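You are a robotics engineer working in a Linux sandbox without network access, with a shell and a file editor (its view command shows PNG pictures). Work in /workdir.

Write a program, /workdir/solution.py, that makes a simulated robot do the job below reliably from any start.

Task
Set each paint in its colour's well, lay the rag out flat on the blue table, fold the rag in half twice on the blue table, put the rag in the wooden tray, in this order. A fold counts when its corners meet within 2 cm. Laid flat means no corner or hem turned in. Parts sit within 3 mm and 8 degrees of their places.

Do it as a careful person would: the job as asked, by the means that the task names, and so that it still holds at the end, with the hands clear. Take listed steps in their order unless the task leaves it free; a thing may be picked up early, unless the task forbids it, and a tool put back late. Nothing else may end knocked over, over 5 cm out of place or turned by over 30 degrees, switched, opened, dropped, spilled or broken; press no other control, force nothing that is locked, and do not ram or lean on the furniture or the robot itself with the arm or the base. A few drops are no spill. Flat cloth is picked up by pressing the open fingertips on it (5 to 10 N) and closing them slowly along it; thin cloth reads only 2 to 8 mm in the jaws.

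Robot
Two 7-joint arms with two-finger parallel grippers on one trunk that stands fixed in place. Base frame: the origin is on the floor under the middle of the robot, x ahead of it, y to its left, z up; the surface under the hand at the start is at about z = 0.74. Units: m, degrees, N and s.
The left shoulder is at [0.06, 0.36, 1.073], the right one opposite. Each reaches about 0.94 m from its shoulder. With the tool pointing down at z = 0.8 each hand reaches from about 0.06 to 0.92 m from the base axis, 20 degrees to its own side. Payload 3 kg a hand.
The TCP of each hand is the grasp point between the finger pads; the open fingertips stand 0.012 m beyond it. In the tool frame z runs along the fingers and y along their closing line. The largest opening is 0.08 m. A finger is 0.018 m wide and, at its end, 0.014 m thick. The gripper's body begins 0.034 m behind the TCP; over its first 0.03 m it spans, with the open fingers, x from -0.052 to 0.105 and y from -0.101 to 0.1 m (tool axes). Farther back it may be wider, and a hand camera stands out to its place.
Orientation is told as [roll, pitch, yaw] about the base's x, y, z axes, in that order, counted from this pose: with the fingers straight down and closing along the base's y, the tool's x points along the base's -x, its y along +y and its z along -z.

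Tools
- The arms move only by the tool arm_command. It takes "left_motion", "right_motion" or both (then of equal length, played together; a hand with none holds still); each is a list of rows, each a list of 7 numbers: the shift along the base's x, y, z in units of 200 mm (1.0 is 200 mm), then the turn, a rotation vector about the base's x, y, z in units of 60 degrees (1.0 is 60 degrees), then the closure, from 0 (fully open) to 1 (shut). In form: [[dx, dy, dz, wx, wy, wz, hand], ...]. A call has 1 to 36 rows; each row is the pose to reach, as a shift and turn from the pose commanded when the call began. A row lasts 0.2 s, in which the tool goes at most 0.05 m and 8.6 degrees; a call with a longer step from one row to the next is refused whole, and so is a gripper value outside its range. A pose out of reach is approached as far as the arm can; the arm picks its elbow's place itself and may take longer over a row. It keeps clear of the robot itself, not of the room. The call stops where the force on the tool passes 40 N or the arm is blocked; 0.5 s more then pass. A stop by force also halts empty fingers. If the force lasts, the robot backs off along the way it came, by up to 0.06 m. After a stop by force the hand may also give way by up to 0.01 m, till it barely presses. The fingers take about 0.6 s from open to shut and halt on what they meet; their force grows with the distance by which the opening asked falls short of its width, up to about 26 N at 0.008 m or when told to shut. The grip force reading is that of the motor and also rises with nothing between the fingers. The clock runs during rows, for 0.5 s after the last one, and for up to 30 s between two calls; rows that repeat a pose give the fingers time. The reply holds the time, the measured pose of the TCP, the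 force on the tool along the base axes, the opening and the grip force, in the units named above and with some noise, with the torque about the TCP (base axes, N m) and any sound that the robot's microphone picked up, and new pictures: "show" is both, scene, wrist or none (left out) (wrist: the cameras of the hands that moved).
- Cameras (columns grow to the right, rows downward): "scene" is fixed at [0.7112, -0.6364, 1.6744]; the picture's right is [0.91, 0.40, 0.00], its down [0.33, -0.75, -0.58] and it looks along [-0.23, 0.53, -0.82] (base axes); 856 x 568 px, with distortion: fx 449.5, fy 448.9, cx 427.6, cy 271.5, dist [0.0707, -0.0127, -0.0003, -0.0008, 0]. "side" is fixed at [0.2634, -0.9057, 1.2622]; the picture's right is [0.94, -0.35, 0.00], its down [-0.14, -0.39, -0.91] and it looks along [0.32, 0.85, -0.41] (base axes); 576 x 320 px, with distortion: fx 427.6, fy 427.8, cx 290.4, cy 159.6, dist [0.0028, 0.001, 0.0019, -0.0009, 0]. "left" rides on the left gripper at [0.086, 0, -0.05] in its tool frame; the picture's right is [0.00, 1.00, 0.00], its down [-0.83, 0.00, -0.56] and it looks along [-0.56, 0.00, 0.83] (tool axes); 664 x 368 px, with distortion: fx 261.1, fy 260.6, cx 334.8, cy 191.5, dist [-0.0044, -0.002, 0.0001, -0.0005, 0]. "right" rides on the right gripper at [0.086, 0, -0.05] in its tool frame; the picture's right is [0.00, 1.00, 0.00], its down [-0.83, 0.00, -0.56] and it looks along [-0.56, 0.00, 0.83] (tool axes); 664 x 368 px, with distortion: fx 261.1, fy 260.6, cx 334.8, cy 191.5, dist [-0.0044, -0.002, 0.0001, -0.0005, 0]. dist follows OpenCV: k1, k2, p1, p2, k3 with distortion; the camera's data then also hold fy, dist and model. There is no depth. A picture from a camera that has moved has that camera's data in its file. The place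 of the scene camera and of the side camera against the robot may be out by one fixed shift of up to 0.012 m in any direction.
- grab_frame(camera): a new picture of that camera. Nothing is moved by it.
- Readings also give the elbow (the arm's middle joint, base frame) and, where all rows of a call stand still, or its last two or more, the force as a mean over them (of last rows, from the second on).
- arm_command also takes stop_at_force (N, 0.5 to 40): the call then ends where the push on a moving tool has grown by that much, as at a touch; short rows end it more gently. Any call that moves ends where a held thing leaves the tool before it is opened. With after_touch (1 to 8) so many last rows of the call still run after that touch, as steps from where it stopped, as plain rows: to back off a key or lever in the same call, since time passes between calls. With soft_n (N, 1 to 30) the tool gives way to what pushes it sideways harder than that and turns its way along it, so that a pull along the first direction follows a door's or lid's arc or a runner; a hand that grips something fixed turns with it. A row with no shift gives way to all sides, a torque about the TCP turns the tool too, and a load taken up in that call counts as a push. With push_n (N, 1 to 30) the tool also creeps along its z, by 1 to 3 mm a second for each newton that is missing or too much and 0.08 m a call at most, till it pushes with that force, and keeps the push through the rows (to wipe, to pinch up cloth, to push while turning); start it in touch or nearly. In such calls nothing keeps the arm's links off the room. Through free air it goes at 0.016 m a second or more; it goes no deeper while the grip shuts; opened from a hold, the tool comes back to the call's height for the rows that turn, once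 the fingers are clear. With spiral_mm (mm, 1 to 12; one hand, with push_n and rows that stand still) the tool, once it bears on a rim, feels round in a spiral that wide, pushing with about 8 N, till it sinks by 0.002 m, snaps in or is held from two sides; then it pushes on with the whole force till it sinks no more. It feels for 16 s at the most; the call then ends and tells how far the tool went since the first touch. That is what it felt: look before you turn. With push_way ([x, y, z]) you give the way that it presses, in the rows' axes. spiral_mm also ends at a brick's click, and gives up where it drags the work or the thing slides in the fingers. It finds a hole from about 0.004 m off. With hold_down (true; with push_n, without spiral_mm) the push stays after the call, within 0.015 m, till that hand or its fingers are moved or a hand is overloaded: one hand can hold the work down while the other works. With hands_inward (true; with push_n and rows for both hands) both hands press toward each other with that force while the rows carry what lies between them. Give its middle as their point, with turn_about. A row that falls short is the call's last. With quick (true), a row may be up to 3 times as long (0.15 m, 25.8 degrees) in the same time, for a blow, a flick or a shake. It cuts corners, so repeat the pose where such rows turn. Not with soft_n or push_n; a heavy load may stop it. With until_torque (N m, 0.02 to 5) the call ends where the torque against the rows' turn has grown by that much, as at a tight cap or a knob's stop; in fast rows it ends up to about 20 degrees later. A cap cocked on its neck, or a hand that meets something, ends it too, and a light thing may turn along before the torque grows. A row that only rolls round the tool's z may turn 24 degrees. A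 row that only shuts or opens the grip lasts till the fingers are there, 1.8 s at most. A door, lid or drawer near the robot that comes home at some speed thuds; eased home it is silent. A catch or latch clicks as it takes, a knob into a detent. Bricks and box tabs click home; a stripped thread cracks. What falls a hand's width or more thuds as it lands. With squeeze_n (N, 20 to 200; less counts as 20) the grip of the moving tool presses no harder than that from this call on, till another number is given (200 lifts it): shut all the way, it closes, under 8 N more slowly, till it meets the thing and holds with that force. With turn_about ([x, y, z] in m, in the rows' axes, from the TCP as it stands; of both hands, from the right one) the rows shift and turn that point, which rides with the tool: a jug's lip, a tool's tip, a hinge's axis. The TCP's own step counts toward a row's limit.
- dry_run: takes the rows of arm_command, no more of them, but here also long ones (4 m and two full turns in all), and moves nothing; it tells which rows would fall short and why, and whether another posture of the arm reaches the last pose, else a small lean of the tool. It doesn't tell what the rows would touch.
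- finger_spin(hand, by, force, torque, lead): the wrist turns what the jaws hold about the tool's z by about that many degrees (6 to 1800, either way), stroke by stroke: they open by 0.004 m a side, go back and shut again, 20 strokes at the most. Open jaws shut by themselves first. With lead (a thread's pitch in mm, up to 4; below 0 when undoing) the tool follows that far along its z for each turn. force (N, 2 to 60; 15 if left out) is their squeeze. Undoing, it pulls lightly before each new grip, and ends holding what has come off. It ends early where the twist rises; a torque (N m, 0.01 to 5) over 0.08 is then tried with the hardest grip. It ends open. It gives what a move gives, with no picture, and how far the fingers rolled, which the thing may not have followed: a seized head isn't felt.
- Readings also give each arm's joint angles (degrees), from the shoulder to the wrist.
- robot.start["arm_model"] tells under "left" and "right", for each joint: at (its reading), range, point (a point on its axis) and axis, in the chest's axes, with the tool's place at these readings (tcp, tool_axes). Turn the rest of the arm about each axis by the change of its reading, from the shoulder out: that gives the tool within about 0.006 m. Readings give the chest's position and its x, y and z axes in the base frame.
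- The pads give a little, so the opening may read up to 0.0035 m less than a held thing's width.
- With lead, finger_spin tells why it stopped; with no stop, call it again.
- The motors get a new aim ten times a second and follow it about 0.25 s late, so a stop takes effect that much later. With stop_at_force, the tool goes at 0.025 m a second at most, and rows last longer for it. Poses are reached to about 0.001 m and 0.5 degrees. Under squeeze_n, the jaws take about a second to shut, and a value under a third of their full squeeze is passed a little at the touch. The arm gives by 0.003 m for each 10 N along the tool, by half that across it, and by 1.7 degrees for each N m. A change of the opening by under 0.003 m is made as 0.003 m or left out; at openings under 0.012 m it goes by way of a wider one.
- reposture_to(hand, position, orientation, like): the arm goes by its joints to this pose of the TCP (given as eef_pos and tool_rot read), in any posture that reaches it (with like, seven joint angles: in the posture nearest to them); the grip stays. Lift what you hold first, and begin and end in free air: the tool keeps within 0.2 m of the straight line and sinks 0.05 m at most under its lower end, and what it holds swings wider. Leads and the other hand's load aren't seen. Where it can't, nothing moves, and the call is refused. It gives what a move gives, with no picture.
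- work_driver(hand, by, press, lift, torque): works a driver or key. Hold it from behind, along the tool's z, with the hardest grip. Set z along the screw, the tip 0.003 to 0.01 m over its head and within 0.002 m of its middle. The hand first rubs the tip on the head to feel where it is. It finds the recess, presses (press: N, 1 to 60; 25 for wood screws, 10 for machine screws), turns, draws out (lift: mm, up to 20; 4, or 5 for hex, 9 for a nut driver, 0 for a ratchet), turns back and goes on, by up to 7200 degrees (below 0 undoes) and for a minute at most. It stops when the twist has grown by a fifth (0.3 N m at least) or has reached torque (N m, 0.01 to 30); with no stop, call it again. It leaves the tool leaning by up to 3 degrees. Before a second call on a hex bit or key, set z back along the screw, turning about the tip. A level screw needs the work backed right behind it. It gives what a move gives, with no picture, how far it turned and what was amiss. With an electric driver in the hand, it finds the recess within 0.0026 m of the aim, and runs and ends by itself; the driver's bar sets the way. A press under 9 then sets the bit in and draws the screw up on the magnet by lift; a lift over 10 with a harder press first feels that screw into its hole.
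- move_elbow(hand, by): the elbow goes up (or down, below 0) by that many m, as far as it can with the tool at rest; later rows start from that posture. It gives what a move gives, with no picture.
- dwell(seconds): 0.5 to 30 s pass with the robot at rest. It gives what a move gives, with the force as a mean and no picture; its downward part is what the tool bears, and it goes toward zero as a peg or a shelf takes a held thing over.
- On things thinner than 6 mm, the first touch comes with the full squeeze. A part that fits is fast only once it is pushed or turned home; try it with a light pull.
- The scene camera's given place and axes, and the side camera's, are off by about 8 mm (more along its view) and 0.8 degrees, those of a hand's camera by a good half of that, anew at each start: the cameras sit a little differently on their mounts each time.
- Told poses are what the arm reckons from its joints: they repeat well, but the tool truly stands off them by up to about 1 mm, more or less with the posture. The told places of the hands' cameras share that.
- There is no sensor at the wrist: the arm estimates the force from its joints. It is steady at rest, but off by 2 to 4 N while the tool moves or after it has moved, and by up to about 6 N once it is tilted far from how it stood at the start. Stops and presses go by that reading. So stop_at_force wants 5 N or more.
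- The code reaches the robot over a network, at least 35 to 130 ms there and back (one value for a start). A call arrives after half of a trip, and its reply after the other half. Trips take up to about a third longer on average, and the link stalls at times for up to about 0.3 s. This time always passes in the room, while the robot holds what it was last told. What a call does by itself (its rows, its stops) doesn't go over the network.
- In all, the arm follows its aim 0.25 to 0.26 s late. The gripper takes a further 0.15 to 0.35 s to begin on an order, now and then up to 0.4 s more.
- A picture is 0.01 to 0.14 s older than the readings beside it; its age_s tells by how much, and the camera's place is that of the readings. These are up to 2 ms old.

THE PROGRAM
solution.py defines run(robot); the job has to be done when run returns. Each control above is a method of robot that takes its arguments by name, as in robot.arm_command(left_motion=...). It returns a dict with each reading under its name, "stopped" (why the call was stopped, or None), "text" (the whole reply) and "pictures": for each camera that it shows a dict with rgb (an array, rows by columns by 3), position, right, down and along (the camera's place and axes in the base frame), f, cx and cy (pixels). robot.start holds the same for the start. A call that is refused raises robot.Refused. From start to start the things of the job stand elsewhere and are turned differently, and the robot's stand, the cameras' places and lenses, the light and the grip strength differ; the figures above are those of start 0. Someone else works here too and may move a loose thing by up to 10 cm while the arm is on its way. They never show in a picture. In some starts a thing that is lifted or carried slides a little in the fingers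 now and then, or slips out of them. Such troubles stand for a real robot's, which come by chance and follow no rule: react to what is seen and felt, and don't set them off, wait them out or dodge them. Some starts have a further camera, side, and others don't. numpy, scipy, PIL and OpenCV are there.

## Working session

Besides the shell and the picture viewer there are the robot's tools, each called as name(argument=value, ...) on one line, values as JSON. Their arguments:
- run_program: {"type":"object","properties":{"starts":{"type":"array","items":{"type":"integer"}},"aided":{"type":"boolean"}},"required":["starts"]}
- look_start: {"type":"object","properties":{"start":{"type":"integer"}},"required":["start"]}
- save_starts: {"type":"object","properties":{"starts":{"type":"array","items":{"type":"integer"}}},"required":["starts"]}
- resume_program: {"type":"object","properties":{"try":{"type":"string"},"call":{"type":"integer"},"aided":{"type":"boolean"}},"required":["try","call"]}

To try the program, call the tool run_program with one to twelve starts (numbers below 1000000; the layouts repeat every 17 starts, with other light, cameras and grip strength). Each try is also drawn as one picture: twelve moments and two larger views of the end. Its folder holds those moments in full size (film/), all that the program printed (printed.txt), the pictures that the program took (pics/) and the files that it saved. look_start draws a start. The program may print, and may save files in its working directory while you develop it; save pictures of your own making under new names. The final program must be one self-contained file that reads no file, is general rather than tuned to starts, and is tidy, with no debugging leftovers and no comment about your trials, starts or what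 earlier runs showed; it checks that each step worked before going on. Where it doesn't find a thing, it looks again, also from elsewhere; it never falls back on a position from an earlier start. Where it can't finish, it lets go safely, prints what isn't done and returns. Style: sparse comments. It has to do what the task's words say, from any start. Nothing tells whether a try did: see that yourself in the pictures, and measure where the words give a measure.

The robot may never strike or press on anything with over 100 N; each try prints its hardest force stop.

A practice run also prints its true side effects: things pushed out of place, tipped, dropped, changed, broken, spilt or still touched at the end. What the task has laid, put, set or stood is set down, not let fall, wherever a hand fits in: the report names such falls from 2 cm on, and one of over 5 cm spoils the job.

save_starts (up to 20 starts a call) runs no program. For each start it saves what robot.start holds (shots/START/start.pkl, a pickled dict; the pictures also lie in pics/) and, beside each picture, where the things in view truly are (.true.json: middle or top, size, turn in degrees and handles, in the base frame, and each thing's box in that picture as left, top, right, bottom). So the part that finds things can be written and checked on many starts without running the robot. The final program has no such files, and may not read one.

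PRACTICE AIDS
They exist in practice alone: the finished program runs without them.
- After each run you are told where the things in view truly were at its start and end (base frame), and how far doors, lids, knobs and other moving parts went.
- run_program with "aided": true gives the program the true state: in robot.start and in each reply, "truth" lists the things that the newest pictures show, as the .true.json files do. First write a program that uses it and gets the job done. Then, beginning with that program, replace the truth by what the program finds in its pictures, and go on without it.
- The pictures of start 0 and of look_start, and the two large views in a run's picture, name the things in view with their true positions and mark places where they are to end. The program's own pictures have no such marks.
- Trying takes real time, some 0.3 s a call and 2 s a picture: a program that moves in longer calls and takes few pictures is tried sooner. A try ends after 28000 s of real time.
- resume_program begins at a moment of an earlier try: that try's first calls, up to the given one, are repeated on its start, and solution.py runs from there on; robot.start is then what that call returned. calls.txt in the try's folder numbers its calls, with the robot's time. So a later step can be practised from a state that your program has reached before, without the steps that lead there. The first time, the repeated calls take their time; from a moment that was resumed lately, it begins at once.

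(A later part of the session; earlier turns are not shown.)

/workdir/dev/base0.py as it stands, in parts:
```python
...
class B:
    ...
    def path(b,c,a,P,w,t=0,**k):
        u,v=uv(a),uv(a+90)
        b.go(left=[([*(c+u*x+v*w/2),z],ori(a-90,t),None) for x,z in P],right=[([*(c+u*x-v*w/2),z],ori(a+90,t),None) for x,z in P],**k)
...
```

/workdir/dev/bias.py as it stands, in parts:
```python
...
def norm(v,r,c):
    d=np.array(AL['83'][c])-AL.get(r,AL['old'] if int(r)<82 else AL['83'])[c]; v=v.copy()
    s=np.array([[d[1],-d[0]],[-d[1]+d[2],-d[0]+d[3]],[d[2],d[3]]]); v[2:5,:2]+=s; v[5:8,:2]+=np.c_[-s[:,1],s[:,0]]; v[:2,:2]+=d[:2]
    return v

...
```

run_program(starts=[700,701,702,703,704,705,706,707,708,709,710,711])

```text
start 700: the program ran to its end; ended at 591 s after 314 calls; force stops 0; side effects: none; picture: runs/084_start700/film.png
truly, at the start (base frame, m): enamel palette middle [0.725, 0.496, 0.745], turned 147.0 degrees; paint pan middle [0.518, 0.484, 0.751], turned -90.0 degrees; paint pan middle [0.518, 0.391, 0.751], turned -85.0 degrees; paint pan middle [0.518, 0.577, 0.751], turned -95.0 degrees; paint pan middle [0.518, 0.531, 0.751], turned -85.0 degrees; paint pan middle [0.518, 0.438, 0.751], turned -95.0 degrees; rag middle [0.667, 0.194, 0.75], its own corners [[0.525, 0.294, 0.741], [0.529, 0.12, 0.744], [0.814, 0.073, 0.741], [0.804, 0.286, 0.741]], 59% lying open; blue table top [0.795, 0.19, 0.74], turned 90.0 degrees; cloth tray top [0.716, -0.063, 0.745], turned -87.0 degrees; grey paint tray middle [0.518, 0.484, 0.745], turned -90.0 degrees; wooden tray middle [0.716, -0.063, 0.755], turned -87.0 degrees
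truly, at the end (base frame, m): enamel palette middle [0.725, 0.494, 0.745], turned 148.0 degrees; paint pan middle [0.793, 0.44, 0.752], turned -32.0 degrees; paint pan middle [0.756, 0.464, 0.752], turned -32.0 degrees; paint pan middle [0.72, 0.486, 0.752], turned -32.0 degrees; paint pan middle [0.683, 0.509, 0.752], turned -31.0 degrees; paint pan middle [0.647, 0.532, 0.752], turned -32.0 degrees; rag middle [0.711, -0.084, 0.752], its own corners [[0.641, -0.168, 0.749], [0.635, -0.157, 0.751], [0.632, -0.154, 0.753], [0.639, -0.163, 0.746]], 26% lying open; blue table top [0.795, 0.19, 0.74], turned 90.0 degrees; cloth tray top [0.715, -0.066, 0.745], turned -88.0 degrees; grey paint tray middle [0.518, 0.484, 0.745], turned -90.0 degrees
Done

start 701: the program ran to its end; ended at 622 s after 321 calls; force stops 0; side effects: none; picture: runs/084_start701/film.png
truly, at the start (base frame, m): enamel palette middle [0.721, 0.623, 0.745], turned 96.0 degrees; paint pan middle [0.531, 0.595, 0.751], turned -88.0 degrees; paint pan middle [0.535, 0.502, 0.751], turned -83.0 degrees; paint pan middle [0.527, 0.688, 0.751], turned -93.0 degrees; paint pan middle [0.529, 0.641, 0.751], turned -83.0 degrees; paint pan middle [0.533, 0.548, 0.751], turned -93.0 degrees; rag middle [0.667, 0.294, 0.75], its own corners [[0.526, 0.394, 0.741], [0.529, 0.22, 0.744], [0.814, 0.173, 0.741], [0.804, 0.385, 0.741]], 59% lying open; blue table top [0.795, 0.29, 0.74], turned 90.0 degrees; cloth tray top [0.633, 0.043, 0.745], turned -120.0 degrees; grey paint tray middle [0.531, 0.595, 0.745], turned -88.0 degrees; wooden tray middle [0.633, 0.043, 0.755], turned -120.0 degrees
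truly, at the end (base frame, m): enamel palette middle [0.722, 0.624, 0.745], turned 96.0 degrees; paint pan middle [0.722, 0.537, 0.752], turned -84.0 degrees; paint pan middle [0.717, 0.58, 0.752], turned -84.0 degrees; paint pan middle [0.712, 0.623, 0.752], turned -83.0 degrees; paint pan middle [0.708, 0.666, 0.752], turned -84.0 degrees; paint pan middle [0.704, 0.708, 0.752], turned -84.0 degrees; rag middle [0.621, 0.035, 0.753], its own corners [[0.517, 0.006, 0.748], [0.516, 0.015, 0.749], [0.514, 0.016, 0.752], [0.518, 0.014, 0.746]], 27% lying open; blue table top [0.795, 0.29, 0.74], turned 90.0 degrees; cloth tray top [0.631, 0.044, 0.745], turned -120.0 degrees; grey paint tray middle [0.531, 0.595, 0.745], turned -88.0 degrees
Done

start 702: the program ran to its end; ended at 585 s after 314 calls; force stops 0; side effects: none; picture: runs/084_start702/film.png
truly, at the start (base frame, m): enamel palette middle [0.686, 0.438, 0.745], turned 100.0 degrees; paint pan middle [0.531, 0.524, 0.751], turned -98.0 degrees; paint pan middle [0.518, 0.432, 0.751], turned -93.0 degrees; paint pan middle [0.544, 0.616, 0.751], turned -103.0 degrees; paint pan middle [0.537, 0.57, 0.751], turned -93.0 degrees; paint pan middle [0.525, 0.478, 0.751], turned -103.0 degrees; rag middle [0.667, 0.194, 0.75], its own corners [[0.525, 0.294, 0.741], [0.529, 0.12, 0.744], [0.814, 0.073, 0.741], [0.804, 0.286, 0.741]], 59% lying open; blue table top [0.795, 0.19, 0.74], turned 90.0 degrees; cloth tray top [0.665, -0.062, 0.745], turned -94.0 degrees; wooden tray middle [0.665, -0.062, 0.755], turned -94.0 degrees; grey paint tray middle [0.531, 0.524, 0.745], turned -98.0 degrees
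truly, at the end (base frame, m): enamel palette middle [0.686, 0.438, 0.745], turned 100.0 degrees; paint pan middle [0.691, 0.351, 0.752], turned -80.0 degrees; paint pan middle [0.683, 0.393, 0.752], turned -80.0 degrees; paint pan middle [0.676, 0.436, 0.752], turned -79.0 degrees; paint pan middle [0.668, 0.478, 0.752], turned -79.0 degrees; paint pan middle [0.661, 0.521, 0.752], turned -80.0 degrees; rag middle [0.655, -0.075, 0.75], its own corners [[0.575, -0.149, 0.752], [0.576, -0.142, 0.752], [0.572, -0.139, 0.755], [0.571, -0.146, 0.746]], 27% lying open; blue table top [0.795, 0.19, 0.74], turned 90.0 degrees; cloth tray top [0.663, -0.063, 0.745], turned -93.0 degrees; grey paint tray middle [0.531, 0.524, 0.745], turned -98.0 degrees
Done

start 703: the program ran to its end; ended at 632 s after 353 calls; force stops 0; side effects: none; picture: runs/084_start703/film.png
truly, at the start (base frame, m): enamel palette middle [0.499, 0.372, 0.745], turned 59.0 degrees; paint pan middle [0.314, 0.455, 0.751], turned -86.0 degrees; paint pan middle [0.32, 0.362, 0.751], turned -81.0 degrees; paint pan middle [0.307, 0.548, 0.751], turned -91.0 degrees; paint pan middle [0.31, 0.501, 0.751], turned -81.0 degrees; paint pan middle [0.317, 0.409, 0.751], turned -91.0 degrees; rag middle [0.467, 0.144, 0.75], its own corners [[0.325, 0.244, 0.741], [0.329, 0.07, 0.744], [0.614, 0.023, 0.741], [0.604, 0.236, 0.741]], 59% lying open; blue table top [0.595, 0.14, 0.74], turned 90.0 degrees; cloth tray top [0.512, -0.154, 0.745], turned -74.0 degrees; wooden tray middle [0.512, -0.154, 0.755], turned -74.0 degrees
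truly, at the end (base frame, m): enamel palette middle [0.498, 0.37, 0.745], turned 58.0 degrees; paint pan middle [0.444, 0.302, 0.752], turned -122.0 degrees; paint pan middle [0.467, 0.339, 0.752], turned -122.0 degrees; paint pan middle [0.489, 0.376, 0.752], turned -121.0 degrees; paint pan middle [0.512, 0.412, 0.752], turned -121.0 degrees; paint pan middle [0.535, 0.449, 0.752], turned -122.0 degrees; rag middle [0.509, -0.165, 0.75], its own corners [[0.456, -0.26, 0.747], [0.452, -0.255, 0.751], [0.451, -0.252, 0.753], [0.451, -0.257, 0.746]], 27% lying open; blue table top [0.595, 0.14, 0.74], turned 90.0 degrees; cloth tray top [0.512, -0.153, 0.745], turned -74.0 degrees; grey paint tray middle [0.314, 0.454, 0.745], turned -86.0 degrees; wooden tray middle [0.512, -0.153, 0.755], turned -74.0 degrees
Done

start 704: the program ran to its end; ended at 552 s after 309 calls; force stops 0; side effects: none; picture: runs/084_start704/film.png
truly, at the start (base frame, m): enamel palette middle [0.63, 0.363, 0.745], turned -29.0 degrees; paint pan middle [0.429, 0.368, 0.751], turned -81.0 degrees; paint pan middle [0.444, 0.276, 0.751], turned -76.0 degrees; paint pan middle [0.414, 0.459, 0.751], turned -86.0 degrees; paint pan middle [0.421, 0.414, 0.751], turned -76.0 degrees; paint pan middle [0.437, 0.322, 0.751], turned -86.0 degrees; rag middle [0.567, 0.094, 0.751], its own corners [[0.426, 0.194, 0.741], [0.43, 0.02, 0.744], [0.714, -0.027, 0.741], [0.704, 0.186, 0.741]], 58% lying open; blue table top [0.695, 0.09, 0.74], turned 90.0 degrees; cloth tray top [0.587, -0.157, 0.745], turned -114.0 degrees; wooden tray middle [0.587, -0.157, 0.755], turned -114.0 degrees; grey paint tray middle [0.429, 0.368, 0.745], turned -81.0 degrees
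truly, at the end (base frame, m): enamel palette middle [0.629, 0.363, 0.745], turned -29.0 degrees; paint pan middle [0.559, 0.415, 0.752], turned -29.0 degrees; paint pan middle [0.596, 0.393, 0.752], turned -30.0 degrees; paint pan middle [0.634, 0.373, 0.752], turned -29.0 degrees; paint pan middle [0.672, 0.351, 0.752], turned -30.0 degrees; paint pan middle [0.709, 0.33, 0.752], turned -29.0 degrees; rag middle [0.581, -0.157, 0.75], its own corners [[0.475, -0.192, 0.75], [0.481, -0.201, 0.751], [0.486, -0.197, 0.752], [0.479, -0.189, 0.746]], 28% lying open; blue table top [0.695, 0.09, 0.74], turned 90.0 degrees; cloth tray top [0.589, -0.155, 0.745], turned -114.0 degrees; grey paint tray middle [0.429, 0.368, 0.745], turned -81.0 degrees; wooden tray middle [0.589, -0.155, 0.755], turned -114.0 degrees
Done

start 705: the program ran to its end; ended at 597 s after 315 calls; force stops 0; side effects: none; picture: runs/084_start705/film.png
truly, at the start (base frame, m): enamel palette middle [0.585, 0.395, 0.745], turned -96.0 degrees; paint pan middle [0.461, 0.417, 0.751], turned -96.0 degrees; paint pan middle [0.45, 0.324, 0.751], turned -91.0 degrees; paint pan middle [0.471, 0.509, 0.751], turned -101.0 degrees; paint pan middle [0.466, 0.463, 0.751], turned -91.0 degrees; paint pan middle [0.456, 0.37, 0.751], turned -101.0 degrees; rag middle [0.567, 0.145, 0.752], its own corners [[0.426, 0.244, 0.741], [0.43, 0.07, 0.744], [0.705, 0.035, 0.769], [0.703, 0.236, 0.741]], 55% lying open; blue table top [0.695, 0.14, 0.74], turned 90.0 degrees; cloth tray top [0.582, -0.078, 0.745], turned -81.0 degrees; grey paint tray middle [0.461, 0.417, 0.745], turned -96.0 degrees; wooden tray middle [0.582, -0.078, 0.755], turned -81.0 degrees
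truly, at the end (base frame, m): enamel palette middle [0.585, 0.394, 0.745], turned -96.0 degrees; paint pan middle [0.605, 0.478, 0.752], turned -96.0 degrees; paint pan middle [0.6, 0.435, 0.752], turned -96.0 degrees; paint pan middle [0.595, 0.393, 0.752], turned -96.0 degrees; paint pan middle [0.59, 0.35, 0.752], turned -96.0 degrees; paint pan middle [0.585, 0.308, 0.752], turned -97.0 degrees; rag middle [0.578, -0.085, 0.75], its own corners [[0.517, -0.178, 0.75], [0.517, -0.17, 0.753], [0.515, -0.167, 0.755], [0.517, -0.174, 0.746]], 27% lying open; blue table top [0.695, 0.14, 0.74], turned 90.0 degrees; cloth tray top [0.579, -0.08, 0.745], turned -80.0 degrees; grey paint tray middle [0.461, 0.417, 0.745], turned -97.0 degrees; wooden tray middle [0.579, -0.08, 0.755], turned -80.0 degrees
Done

start 706: the program ran to its end; ended at 610 s after 311 calls; force stops 0; side effects: none; picture: runs/084_start706/film.png
truly, at the start (base frame, m): enamel palette middle [0.653, 0.397, 0.745], turned -96.0 degrees; paint pan middle [0.494, 0.487, 0.751], turned -103.0 degrees; paint pan middle [0.473, 0.396, 0.751], turned -98.0 degrees; paint pan middle [0.516, 0.577, 0.751], turned -108.0 degrees; paint pan middle [0.505, 0.532, 0.751], turned -98.0 degrees; paint pan middle [0.484, 0.441, 0.751], turned -108.0 degrees; rag middle [0.617, 0.144, 0.75], its own corners [[0.476, 0.244, 0.741], [0.479, 0.07, 0.744], [0.764, 0.023, 0.741], [0.754, 0.235, 0.741]], 59% lying open; blue table top [0.745, 0.14, 0.74], turned 90.0 degrees; cloth tray top [0.62, -0.118, 0.745], turned -122.0 degrees; wooden tray middle [0.62, -0.118, 0.755], turned -122.0 degrees; grey paint tray middle [0.494, 0.487, 0.745], turned -103.0 degrees
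truly, at the end (base frame, m): enamel palette middle [0.654, 0.395, 0.745], turned -97.0 degrees; paint pan middle [0.674, 0.48, 0.752], turned -96.0 degrees; paint pan middle [0.669, 0.437, 0.752], turned -96.0 degrees; paint pan middle [0.664, 0.394, 0.752], turned -97.0 degrees; paint pan middle [0.659, 0.352, 0.752], turned -97.0 degrees; paint pan middle [0.654, 0.309, 0.752], turned -96.0 degrees; rag middle [0.616, -0.111, 0.756], its own corners [[0.514, -0.146, 0.748], [0.516, -0.15, 0.75], [0.52, -0.146, 0.752], [0.519, -0.145, 0.746]], 26% lying open; blue table top [0.745, 0.14, 0.74], turned 90.0 degrees; cloth tray top [0.623, -0.118, 0.745], turned -122.0 degrees; grey paint tray middle [0.494, 0.487, 0.745], turned -103.0 degrees; wooden tray middle [0.623, -0.118, 0.755], turned -122.0 degrees
Done

start 707: the program ran to its end; ended at 586 s after 311 calls; force stops 0; side effects: none; picture: runs/084_start707/film.png
truly, at the start (base frame, m): enamel palette middle [0.577, 0.557, 0.745], turned 84.0 degrees; paint pan middle [0.419, 0.531, 0.751], turned -83.0 degrees; paint pan middle [0.43, 0.439, 0.751], turned -78.0 degrees; paint pan middle [0.408, 0.623, 0.751], turned -88.0 degrees; paint pan middle [0.414, 0.577, 0.751], turned -78.0 degrees; paint pan middle [0.425, 0.485, 0.751], turned -88.0 degrees; rag middle [0.567, 0.244, 0.75], its own corners [[0.426, 0.344, 0.741], [0.429, 0.17, 0.744], [0.714, 0.123, 0.741], [0.704, 0.335, 0.741]], 59% lying open; blue table top [0.695, 0.24, 0.74], turned 90.0 degrees; cloth tray top [0.636, -0.047, 0.745], turned -86.0 degrees; grey paint tray middle [0.419, 0.531, 0.745], turned -83.0 degrees; wooden tray middle [0.636, -0.047, 0.755], turned -86.0 degrees
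truly, at the end (base frame, m): enamel palette middle [0.575, 0.558, 0.745], turned 84.0 degrees; paint pan middle [0.556, 0.474, 0.752], turned -96.0 degrees; paint pan middle [0.56, 0.516, 0.752], turned -96.0 degrees; paint pan middle [0.565, 0.559, 0.752], turned -96.0 degrees; paint pan middle [0.569, 0.602, 0.752], turned -96.0 degrees; paint pan middle [0.575, 0.644, 0.752], turned -96.0 degrees; rag middle [0.631, -0.052, 0.75], its own corners [[0.556, -0.136, 0.751], [0.556, -0.126, 0.753], [0.556, -0.124, 0.754], [0.557, -0.131, 0.746]], 26% lying open; blue table top [0.695, 0.24, 0.74], turned 90.0 degrees; cloth tray top [0.634, -0.045, 0.745], turned -86.0 degrees; grey paint tray middle [0.419, 0.531, 0.745], turned -83.0 degrees
Done

start 708: the program ran to its end; ended at 589 s after 317 calls; force stops 0; side effects: none; picture: runs/084_start708/film.png
truly, at the start (base frame, m): enamel palette middle [0.632, 0.472, 0.745], turned -14.0 degrees; paint pan middle [0.429, 0.47, 0.751], turned -98.0 degrees; paint pan middle [0.417, 0.378, 0.751], turned -93.0 degrees; paint pan middle [0.442, 0.562, 0.751], turned -103.0 degrees; paint pan middle [0.436, 0.516, 0.751], turned -93.0 degrees; paint pan middle [0.423, 0.424, 0.751], turned -103.0 degrees; rag middle [0.567, 0.144, 0.75], its own corners [[0.426, 0.244, 0.741], [0.429, 0.07, 0.744], [0.714, 0.023, 0.741], [0.704, 0.235, 0.741]], 59% lying open; blue table top [0.695, 0.14, 0.74], turned 90.0 degrees; cloth tray top [0.485, -0.171, 0.745], turned -91.0 degrees; wooden tray middle [0.485, -0.171, 0.755], turned -91.0 degrees; grey paint tray middle [0.429, 0.47, 0.745], turned -98.0 degrees
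truly, at the end (base frame, m): enamel palette middle [0.631, 0.473, 0.745], turned -13.0 degrees; paint pan middle [0.55, 0.501, 0.752], turned -13.0 degrees; paint pan middle [0.592, 0.492, 0.752], turned -13.0 degrees; paint pan middle [0.633, 0.483, 0.752], turned -12.0 degrees; paint pan middle [0.675, 0.473, 0.752], turned -13.0 degrees; paint pan middle [0.718, 0.464, 0.752], turned -13.0 degrees; rag middle [0.472, -0.184, 0.75], its own corners [[0.394, -0.262, 0.749], [0.399, -0.261, 0.75], [0.397, -0.258, 0.752], [0.395, -0.258, 0.746]], 27% lying open; blue table top [0.695, 0.14, 0.74], turned 90.0 degrees; cloth tray top [0.48, -0.174, 0.745], turned -91.0 degrees; grey paint tray middle [0.429, 0.47, 0.745], turned -98.0 degrees; wooden tray middle [0.48, -0.174, 0.755], turned -91.0 degrees
Done

start 709: the program ran to its end; ended at 582 s after 316 calls; force stops 0; side effects: none; picture: runs/084_start709/film.png
truly, at the start (base frame, m): enamel palette middle [0.667, 0.545, 0.745], turned -101.0 degrees; paint pan middle [0.533, 0.552, 0.751], turned -87.0 degrees; paint pan middle [0.538, 0.459, 0.751], turned -82.0 degrees; paint pan middle [0.528, 0.644, 0.751], turned -92.0 degrees; paint pan middle [0.531, 0.598, 0.751], turned -82.0 degrees; paint pan middle [0.535, 0.505, 0.751], turned -92.0 degrees; rag middle [0.667, 0.244, 0.75], its own corners [[0.526, 0.344, 0.741], [0.529, 0.17, 0.744], [0.814, 0.123, 0.741], [0.804, 0.335, 0.741]], 59% lying open; blue table top [0.795, 0.24, 0.74], turned 90.0 degrees; cloth tray top [0.75, -0.062, 0.745], turned -97.0 degrees; grey paint tray middle [0.533, 0.552, 0.745], turned -87.0 degrees
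truly, at the end (base frame, m): enamel palette middle [0.667, 0.545, 0.745], turned -101.0 degrees; paint pan middle [0.694, 0.627, 0.752], turned -101.0 degrees; paint pan middle [0.686, 0.585, 0.752], turned -101.0 degrees; paint pan middle [0.677, 0.542, 0.752], turned -102.0 degrees; paint pan middle [0.669, 0.5, 0.752], turned -101.0 degrees; paint pan middle [0.66, 0.458, 0.752], turned -102.0 degrees; rag middle [0.738, -0.069, 0.75], its own corners [[0.658, -0.142, 0.747], [0.652, -0.134, 0.752], [0.653, -0.133, 0.754], [0.653, -0.134, 0.746]], 27% lying open; blue table top [0.795, 0.24, 0.74], turned 90.0 degrees; cloth tray top [0.746, -0.058, 0.745], turned -96.0 degrees; grey paint tray middle [0.533, 0.551, 0.745], turned -87.0 degrees
Done

start 710: the program ran to its end; ended at 669 s after 354 calls; force stops 0; side effects: none; picture: runs/084_start710/film.png
truly, at the start (base frame, m): enamel palette middle [0.62, 0.31, 0.745], turned 88.0 degrees; paint pan middle [0.469, 0.421, 0.751], turned -76.0 degrees; paint pan middle [0.491, 0.33, 0.751], turned -71.0 degrees; paint pan middle [0.447, 0.511, 0.751], turned -81.0 degrees; paint pan middle [0.458, 0.466, 0.751], turned -71.0 degrees; paint pan middle [0.48, 0.375, 0.751], turned -81.0 degrees; rag middle [0.567, 0.094, 0.75], its own corners [[0.425, 0.194, 0.741], [0.429, 0.02, 0.744], [0.714, -0.027, 0.741], [0.704, 0.185, 0.741]], 59% lying open; blue table top [0.695, 0.09, 0.74], turned 90.0 degrees; cloth tray top [0.642, -0.185, 0.745], turned -96.0 degrees; wooden tray middle [0.642, -0.185, 0.755], turned -96.0 degrees; grey paint tray middle [0.469, 0.421, 0.745], turned -76.0 degrees
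truly, at the end (base frame, m): enamel palette middle [0.621, 0.31, 0.745], turned 88.0 degrees; paint pan middle [0.607, 0.225, 0.752], turned -92.0 degrees; paint pan middle [0.609, 0.267, 0.752], turned -92.0 degrees; paint pan middle [0.61, 0.31, 0.752], turned -92.0 degrees; paint pan middle [0.612, 0.353, 0.752], turned -93.0 degrees; paint pan middle [0.614, 0.396, 0.752], turned -92.0 degrees; rag middle [0.629, -0.19, 0.751], its own corners [[0.538, -0.257, 0.749], [0.552, -0.262, 0.751], [0.55, -0.257, 0.752], [0.54, -0.252, 0.746]], 27% lying open; blue table top [0.695, 0.09, 0.74], turned 90.0 degrees; cloth tray top [0.639, -0.183, 0.745], turned -96.0 degrees; grey paint tray middle [0.469, 0.421, 0.745], turned -76.0 degrees; wooden tray middle [0.639, -0.183, 0.755], turned -96.0 degrees
Done

start 711: the program ran to its end; ended at 578 s after 310 calls; force stops 0; side effects: none; picture: runs/084_start711/film.png
truly, at the start (base frame, m): enamel palette middle [0.63, 0.506, 0.745], turned 105.0 degrees; paint pan middle [0.443, 0.533, 0.751], turned -98.0 degrees; paint pan middle [0.429, 0.442, 0.751], turned -93.0 degrees; paint pan middle [0.456, 0.625, 0.751], turned -103.0 degrees; paint pan middle [0.45, 0.579, 0.751], turned -93.0 degrees; paint pan middle [0.436, 0.488, 0.751], turned -103.0 degrees; rag middle [0.567, 0.244, 0.752], its own corners [[0.426, 0.344, 0.741], [0.43, 0.169, 0.744], [0.705, 0.124, 0.741], [0.703, 0.335, 0.741]], 57% lying open; blue table top [0.695, 0.24, 0.74], turned 90.0 degrees; cloth tray top [0.544, 0.019, 0.745], turned -88.0 degrees; wooden tray middle [0.544, 0.019, 0.755], turned -88.0 degrees; grey paint tray middle [0.443, 0.533, 0.745], turned -98.0 degrees
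truly, at the end (base frame, m): enamel palette middle [0.63, 0.506, 0.745], turned 105.0 degrees; paint pan middle [0.642, 0.42, 0.752], turned -75.0 degrees; paint pan middle [0.631, 0.462, 0.752], turned -75.0 degrees; paint pan middle [0.62, 0.503, 0.752], turned -75.0 degrees; paint pan middle [0.609, 0.545, 0.752], turned -75.0 degrees; paint pan middle [0.599, 0.586, 0.752], turned -75.0 degrees; rag middle [0.532, 0.009, 0.75], its own corners [[0.456, -0.072, 0.75], [0.466, -0.073, 0.751], [0.462, -0.07, 0.752], [0.455, -0.068, 0.746]], 26% lying open; blue table top [0.695, 0.24, 0.74], turned 90.0 degrees; cloth tray top [0.541, 0.015, 0.745], turned -88.0 degrees; grey paint tray middle [0.443, 0.533, 0.745], turned -98.0 degrees
Done
```

```bash
cd /workdir; ls runs/084_start700 runs/084_start700/film; cat > dev/m084.py <<'E'
import numpy as np, itertools
D={
700:((0.725,0.494,148),[(0.793,0.44,-32),(0.756,0.464,-32),(0.72,0.486,-32),(0.683,0.509,-31),(0.647,0.532,-32)],[[0.641,-0.168,0.749],[0.635,-0.157,0.751],[0.632,-0.154,0.753],[0.639,-0.163,0.746]],(0.715,-0.066,-88)),
701:((0.722,0.624,96),[(0.722,0.537,-84),(0.717,0.58,-84),(0.712,0.623,-83),(0.708,0.666,-84),(0.704,0.708,-84)],[[0.517,0.006,0.748],[0.516,0.015,0.749],[0.514,0.016,0.752],[0.518,0.014,0.746]],(0.631,0.044,-120)),
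702:((0.686,0.438,100),[(0.691,0.351,-80),(0.683,0.393,-80),(0.676,0.436,-79),(0.668,0.478,-79),(0.661,0.521,-80)],[[0.575,-0.149,0.752],[0.576,-0.142,0.752],[0.572,-0.139,0.755],[0.571,-0.146,0.746]],(0.663,-0.063,-93)),
703:((0.498,0.37,58),[(0.444,0.302,-122),(0.467,0.339,-122),(0.489,0.376,-121),(0.512,0.412,-121),(0.535,0.449,-122)],[[0.456,-0.26,0.747],[0.452,-0.255,0.751],[0.451,-0.252,0.753],[0.451,-0.257,0.746]],(0.512,-0.153,-74)),
704:((0.629,0.363,-29),[(0.559,0.415,-29),(0.596,0.393,-30),(0.634,0.373,-29),(0.672,0.351,-30),(0.709,0.33,-29)],[[0.475,-0.192,0.75],[0.481,-0.201,0.751],[0.486,-0.197,0.752],[0.479,-0.189,0.746]],(0.589,-0.155,-114)),
705:((0.585,0.394,-96),[(0.605,0.478,-96),(0.6,0.435,-96),(0.595,0.393,-96),(0.59,0.35,-96),(0.585,0.308,-97)],[[0.517,-0.178,0.75],[0.517,-0.17,0.753],[0.515,-0.167,0.755],[0.517,-0.174,0.746]],(0.579,-0.08,-80)),
706:((0.654,0.395,-97),[(0.674,0.48,-96),(0.669,0.437,-96),(0.664,0.394,-97),(0.659,0.352,-97),(0.654,0.309,-96)],[[0.514,-0.146,0.748],[0.516,-0.15,0.75],[0.52,-0.146,0.752],[0.519,-0.145,0.746]],(0.623,-0.118,-122)),
707:((0.575,0.558,84),[(0.556,0.474,-96),(0.56,0.516,-96),(0.565,0.559,-96),(0.569,0.602,-96),(0.575,0.644,-96)],[[0.556,-0.136,0.751],[0.556,-0.126,0.753],[0.556,-0.124,0.754],[0.557,-0.131,0.746]],(0.634,-0.045,-86)),
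708:((0.631,0.473,-13),[(0.55,0.501,-13),(0.592,0.492,-13),(0.633,0.483,-12),(0.675,0.473,-13),(0.718,0.464,-13)],[[0.394,-0.262,0.749],[0.399,-0.261,0.75],[0.397,-0.258,0.752],[0.395,-0.258,0.746]],(0.48,-0.174,-91)),
709:((0.667,0.545,-101),[(0.694,0.627,-101),(0.686,0.585,-101),(0.677,0.542,-102),(0.669,0.5,-101),(0.66,0.458,-102)],[[0.658,-0.142,0.747],[0.652,-0.134,0.752],[0.653,-0.133,0.754],[0.653,-0.134,0.746]],(0.746,-0.058,-96)),
710:((0.621,0.31,88),[(0.607,0.225,-92),(0.609,0.267,-92),(0.61,0.31,-92),(0.612,0.353,-93),(0.614,0.396,-92)],[[0.538,-0.257,0.749],[0.552,-0.262,0.751],[0.55,-0.257,0.752],[0.54,-0.252,0.746]],(0.639,-0.183,-96)),
711:((0.63,0.506,105),[(0.642,0.42,-75),(0.631,0.462,-75),(0.62,0.503,-75),(0.609,0.545,-75),(0.599,0.586,-75)],[[0.456,-0.072,0.75],[0.466,-0.073,0.751],[0.462,-0.07,0.752],[0.455,-0.068,0.746]],(0.541,0.015,-88)),
}
def fr(a):
    a=np.radians(a); return np.array([[np.cos(a),np.sin(a)],[-np.sin(a),np.cos(a)]])
def report(D):
  for s,(pal,pans,c,t) in D.items():
    q=(np.array(pans)[:,:2]-pal[:2])@fr(pal[2]).T
    want=np.c_[np.arange(-2,3)*0.043,np.full(5,0.01)]
    c=np.array(c)
    sp=max(np.linalg.norm(a-b) for a,b in itertools.combinations(c,2))
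    print(s,'pan off mm',np.round(np.linalg.norm(q-want,axis=1)*1000,1),'turn',max(abs((p[2]-pal[2]+90)%180-90) for p in pans),'corners mm',round(sp*1000,1),'in tray',np.round(np.abs((c[:,:2]-t[:2])@fr(t[2]).T).max(),3))
if __name__=='__main__': report(D)
E
python dev/m084.py; cat runs/084_start7*/printed.txt
```

```text
runs/084_start700:
calls.txt
film
film.png
pics
printed.txt
solution.py

runs/084_start700/film:
00_0s.png
01_28s.png
02_52s.png
03_75s.png
04_112s.png
05_143s.png
06_199s.png
07_249s.png
08_309s.png
09_385s.png
10_485s.png
11_591s.png
700 pan off mm [0.4 1.3 0.6 0.7 0.9] turn 1 corners mm 17.1 in tray 0.099
701 pan off mm [1.  0.5 0.1 0.5 1.1] turn 1 corners mm 11.2 in tray 0.09
702 pan off mm [0.6 1.1 0.3 0.9 0.2] turn 1 corners mm 11.4 in tray 0.09
703 pan off mm [0.4 0.3 0.9 0.4 0.8] turn 1 corners mm 11.2 in tray 0.087
704 pan off mm [1.6 0.5 1.3 0.6 0.1] turn 1 corners mm 13.2 in tray 0.089
705 pan off mm [1.2 0.9 0.1 0.5 1.1] turn 1 corners mm 12.2 in tray 0.086
706 pan off mm [1.  0.6 0.2 1.  0.8] turn 1 corners mm 7.2 in tray 0.084
707 pan off mm [0.5 0.6 0.1 0.6 1.1] turn 0 corners mm 12.4 in tray 0.085
708 pan off mm [1.2 0.8 0.4 0.2 1.1] turn 1 corners mm 6.4 in tray 0.089
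709 pan off mm [0.9 1.  1.1 1.  0.8] turn 1 corners mm 12.4 in tray 0.093
710 pan off mm [1.2 0.6 1.1 0.6 0.3] turn 1 corners mm 16.4 in tray 0.093
711 pan off mm [0.7 0.5 0.5 0.2 1. ] turn 0 corners mm 13.1 in tray 0.089
Done
Done
Done
Done
Done
Done
Done
Done
Done
Done
Done
Done
```

View /workdir/runs/084_start700/film.png

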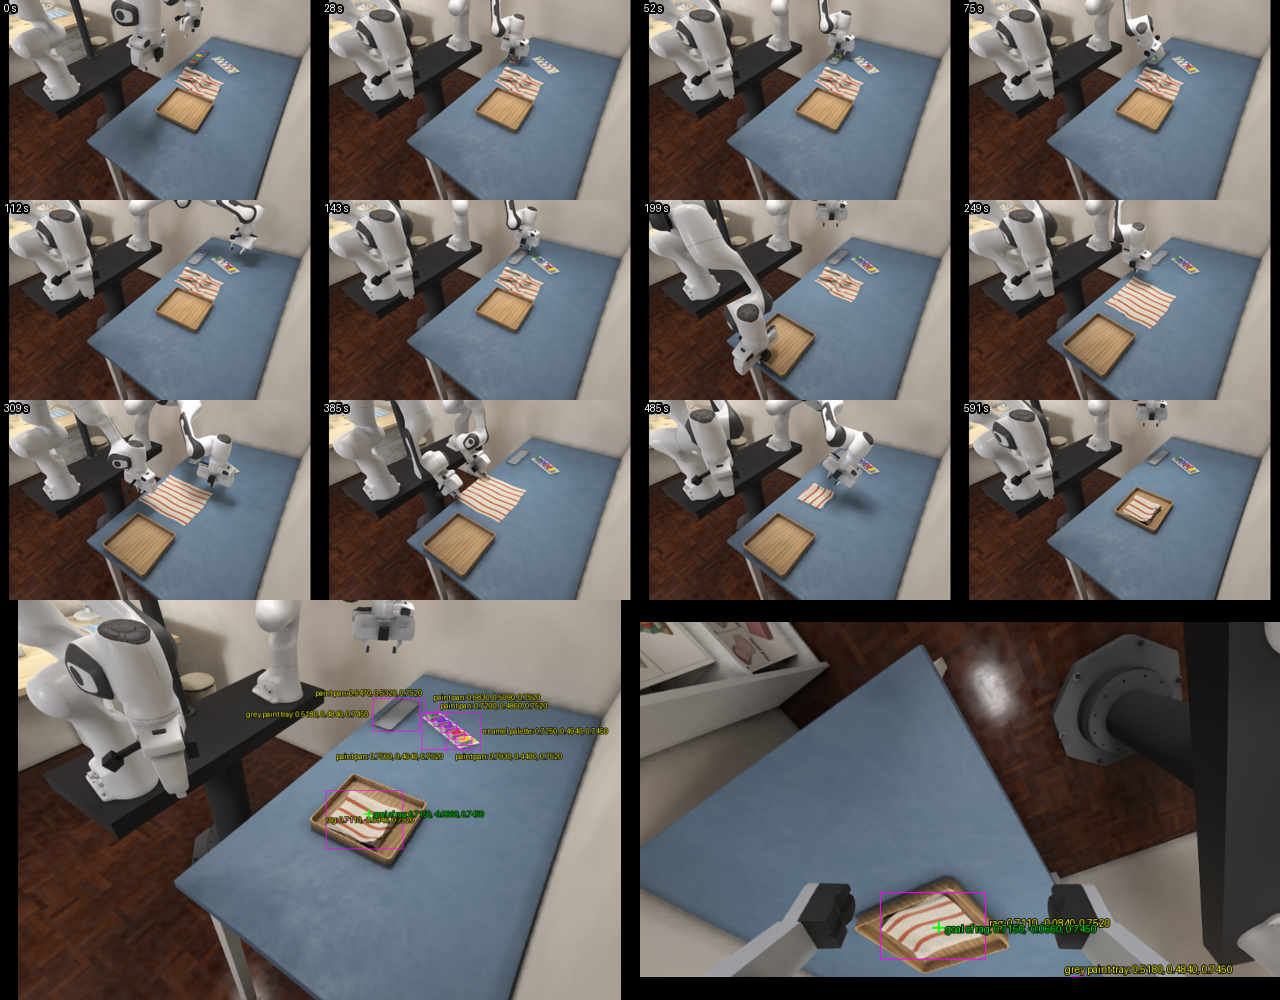

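```bash
cd /workdir && head -30 runs/084_start703/calls.txt; ls runs/084_start703/pics | head -20; ls runs/084_start703/pics | wc -l; ls dev/*.py | tr '\n' ' '
```

```text
1 2.4 s arm_command
2 4.2 s arm_command
3 4.2 s grab_frame
4 6.7 s arm_command
5 6.8 s grab_frame
6 9.5 s arm_command
7 9.6 s grab_frame
8 13.8 s arm_command
9 13.9 s grab_frame
10 17.2 s arm_command
11 17.3 s grab_frame
12 21.3 s arm_command
13 21.4 s grab_frame
14 24.6 s arm_command
15 24.6 s grab_frame
16 26.6 s arm_command
17 26.6 s grab_frame
18 27.7 s arm_command
19 29.3 s arm_command
20 30.5 s arm_command
21 32.0 s arm_command
22 33.0 s arm_command
23 35.4 s arm_command
24 35.5 s grab_frame
25 37.4 s arm_command
26 38.7 s arm_command
27 39.5 s arm_command
28 43.1 s arm_command
29 43.2 s grab_frame
30 45.9 s arm_command
000_left.json
000_left.png
000_right.json
000_right.png
000_scene.json
000_scene.png
000_side.json
000_side.png
003_left.json
003_left.png
006_left.json
006_left.png
008_left.json
008_left.png
011_left.json
011_left.png
013_left.json
013_left.png
016_left.json
016_left.png
132
dev/base0.py dev/bias.py dev/blunt.py dev/bright.py dev/c1.py dev/col.py dev/corners.py dev/crop.py dev/cv1.py dev/cv2_.py dev/dn.py dev/dry.py dev/e1.py dev/e10.py dev/e11.py dev/e12.py dev/e13.py dev/e14.py dev/e15.py dev/e16.py dev/e17.py dev/e18.py dev/e19.py dev/e2.py dev/e20.py dev/e21.py dev/e22.py dev/e23.py dev/e24.py dev/e25.py dev/e26.py dev/e27.py dev/e3.py dev/e4.py dev/e5.py dev/e6.py dev/e6a.py dev/e7.py dev/e8.py dev/e9.py dev/ev.py dev/expo.py dev/expt.py dev/f2.py dev/f3.py dev/fake.py dev/fl.py dev/hook.py dev/ik.py dev/intray.py dev/intray2.py dev/k1.py dev/k2.py dev/k3.py dev/lay.py dev/ld.py dev/m084.py dev/m1.py dev/mont.py dev/mv.py dev/off.py dev/p1.py dev/pi.py dev/pic.py dev/pl.py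 dev/q1.py dev/q10.py dev/q11.py dev/q12.py dev/q2.py dev/q3.py dev/q4.py dev/q5.py dev/q6.py dev/q7.py dev/q8.py dev/q9.py dev/r1.py dev/r2.py dev/r3.py dev/r4.py dev/r5.py dev/r6.py dev/r7.py dev/rect.py dev/res.py dev/rp.py dev/s1.py dev/s2.py dev/s3.py dev/sh.py dev/sh2.py dev/sheet.py dev/slips.py dev/spy.py dev/st.py dev/t1.py dev/t2.py dev/t3.py dev/t4.py dev/t5.py dev/t504.py dev/t504b.py dev/t6.py dev/t7.py dev/trayjump.py dev/traysz.py dev/u1.py dev/u2.py dev/vs.py dev/vt.py dev/vt2.py dev/vt3.py dev/vt4.py dev/vt5.py dev/vt6.py dev/x.py dev/x1.py dev/x2.py dev/y.py dev/z.py 
```

```bash
cd /workdir && cat > dev/phase.py <<'E'
import sys,glob,os
for d in sorted(glob.glob(f'runs/{sys.argv[1]}_start*')):
    p=sorted(os.path.basename(f)[:-4] for f in glob.glob(d+'/pics/*.png') if not os.path.basename(f).startswith('000'))
    i=next(k for k,n in enumerate(p) if 'right' in n)
    calls=[l.split() for l in open(d+'/calls.txt')]
    frames=[c for c in calls if c[3]=='grab_frame']
    print(d,'paint pics',i,'paint calls',frames[i][0],'t',frames[i][1],'| cloth pics',len(p)-i,'calls',len(calls)-int(frames[i][0]),''.join(n[4].upper() for n in p[i:]))
E
python dev/phase.py 084; cat dev/mont.py
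```

```text
runs/084_start700 paint pics 28 paint calls 102 t 172.2 | cloth pics 30 calls 212 RRRLLRRLLLLLLLLLRLRLLLRLLRLRRR
runs/084_start701 paint pics 30 paint calls 110 t 189.5 | cloth pics 30 calls 211 RRRLLRRLLLLLLLLLRLRLLLRLLRLRRR
runs/084_start702 paint pics 28 paint calls 101 t 150.3 | cloth pics 30 calls 213 RRRLLRRLLLLLLLLLRLRLLLRLLRLRRR
runs/084_start703 paint pics 31 paint calls 120 t 207.1 | cloth pics 31 calls 233 RRRLLRRLLLLLLLLLRLRLLLRLRRRRRRR
runs/084_start704 paint pics 28 paint calls 100 t 137.1 | cloth pics 28 calls 209 RRLLRRLLLLLLLLRLRLLLRLLRLRRR
runs/084_start705 paint pics 28 paint calls 104 t 168.8 | cloth pics 28 calls 211 RRLLRRLLLLLLLLRLRLLLRLLRLRRR
runs/084_start706 paint pics 28 paint calls 102 t 172.9 | cloth pics 28 calls 209 RRLLRRLLLLLLLLRLRLLLRLLRLRRR
runs/084_start707 paint pics 28 paint calls 102 t 161.7 | cloth pics 28 calls 209 RRLLRRLLLLLLLLRLRLLLRLLRLRRR
runs/084_start708 paint pics 28 paint calls 104 t 160.4 | cloth pics 29 calls 213 RRRLLRRLLLLLLLLRLRLLLRLLRLRRR
runs/084_start709 paint pics 28 paint calls 105 t 164.4 | cloth pics 30 calls 211 RRRLLRRLLLLLLLLLRLRLLLRLLRLRRR
runs/084_start710 paint pics 38 paint calls 142 t 244.4 | cloth pics 29 calls 212 RRRLLRRLLLLLLLLRLRLLLRLLRLRRR
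runs/084_start711 paint pics 28 paint calls 100 t 149.2 | cloth pics 29 calls 210 RRRLLRRLLLLLLLLRLRLLLRLLRLRRR
import sys,pickle,cv2,numpy as np
# mont.py dir cols scale names...
d,cols,sc=sys.argv[1],int(sys.argv[2]),float(sys.argv[3])
ims=[]
for n in sys.argv[4:]:
    if n.endswith(('.png','.jpg')): im=cv2.imread(n if n.startswith('/') else f'{d}/{n}')
    else: im=pickle.load(open(f'{d}/p_{n}.pkl','rb'))['rgb'][...,::-1].copy()
    im=cv2.resize(im,None,fx=sc,fy=sc,interpolation=cv2.INTER_AREA if sc<1 else cv2.INTER_CUBIC)
    cv2.putText(im,n[-24:],(3,12),0,.45,(0,255,255),1); ims.append(im)
H=max(i.shape[0] for i in ims);W=max(i.shape[1] for i in ims)
ims=[cv2.copyMakeBorder(i,0,H-i.shape[0],0,W-i.shape[1],0) for i in ims]
while len(ims)%cols: ims.append(ims[0]*0)
cv2.imwrite('/workdir/dev/a.png',np.vstack([np.hstack(ims[i:i+cols]) for i in range(0,len(ims),cols)]))
```

```bash
cd /workdir && python dev/mont.py runs/084_start710/pics 5 0.5 $(cd runs/084_start710/pics; ls *left.png | sed -n 7,39p) && cp dev/a.png dev/p710.png; python dev/mont.py runs/084_start703/pics 5 0.5 $(cd runs/084_start703/pics; ls *left.png | sed -n 7,32p) && cp dev/a.png dev/p703.png; python dev/mont.py runs/084_start701/pics 5 0.5 $(cd runs/084_start701/pics; ls *left.png | sed -n 7,31p) && cp dev/a.png dev/p701.png
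```

```text
(no output)
```

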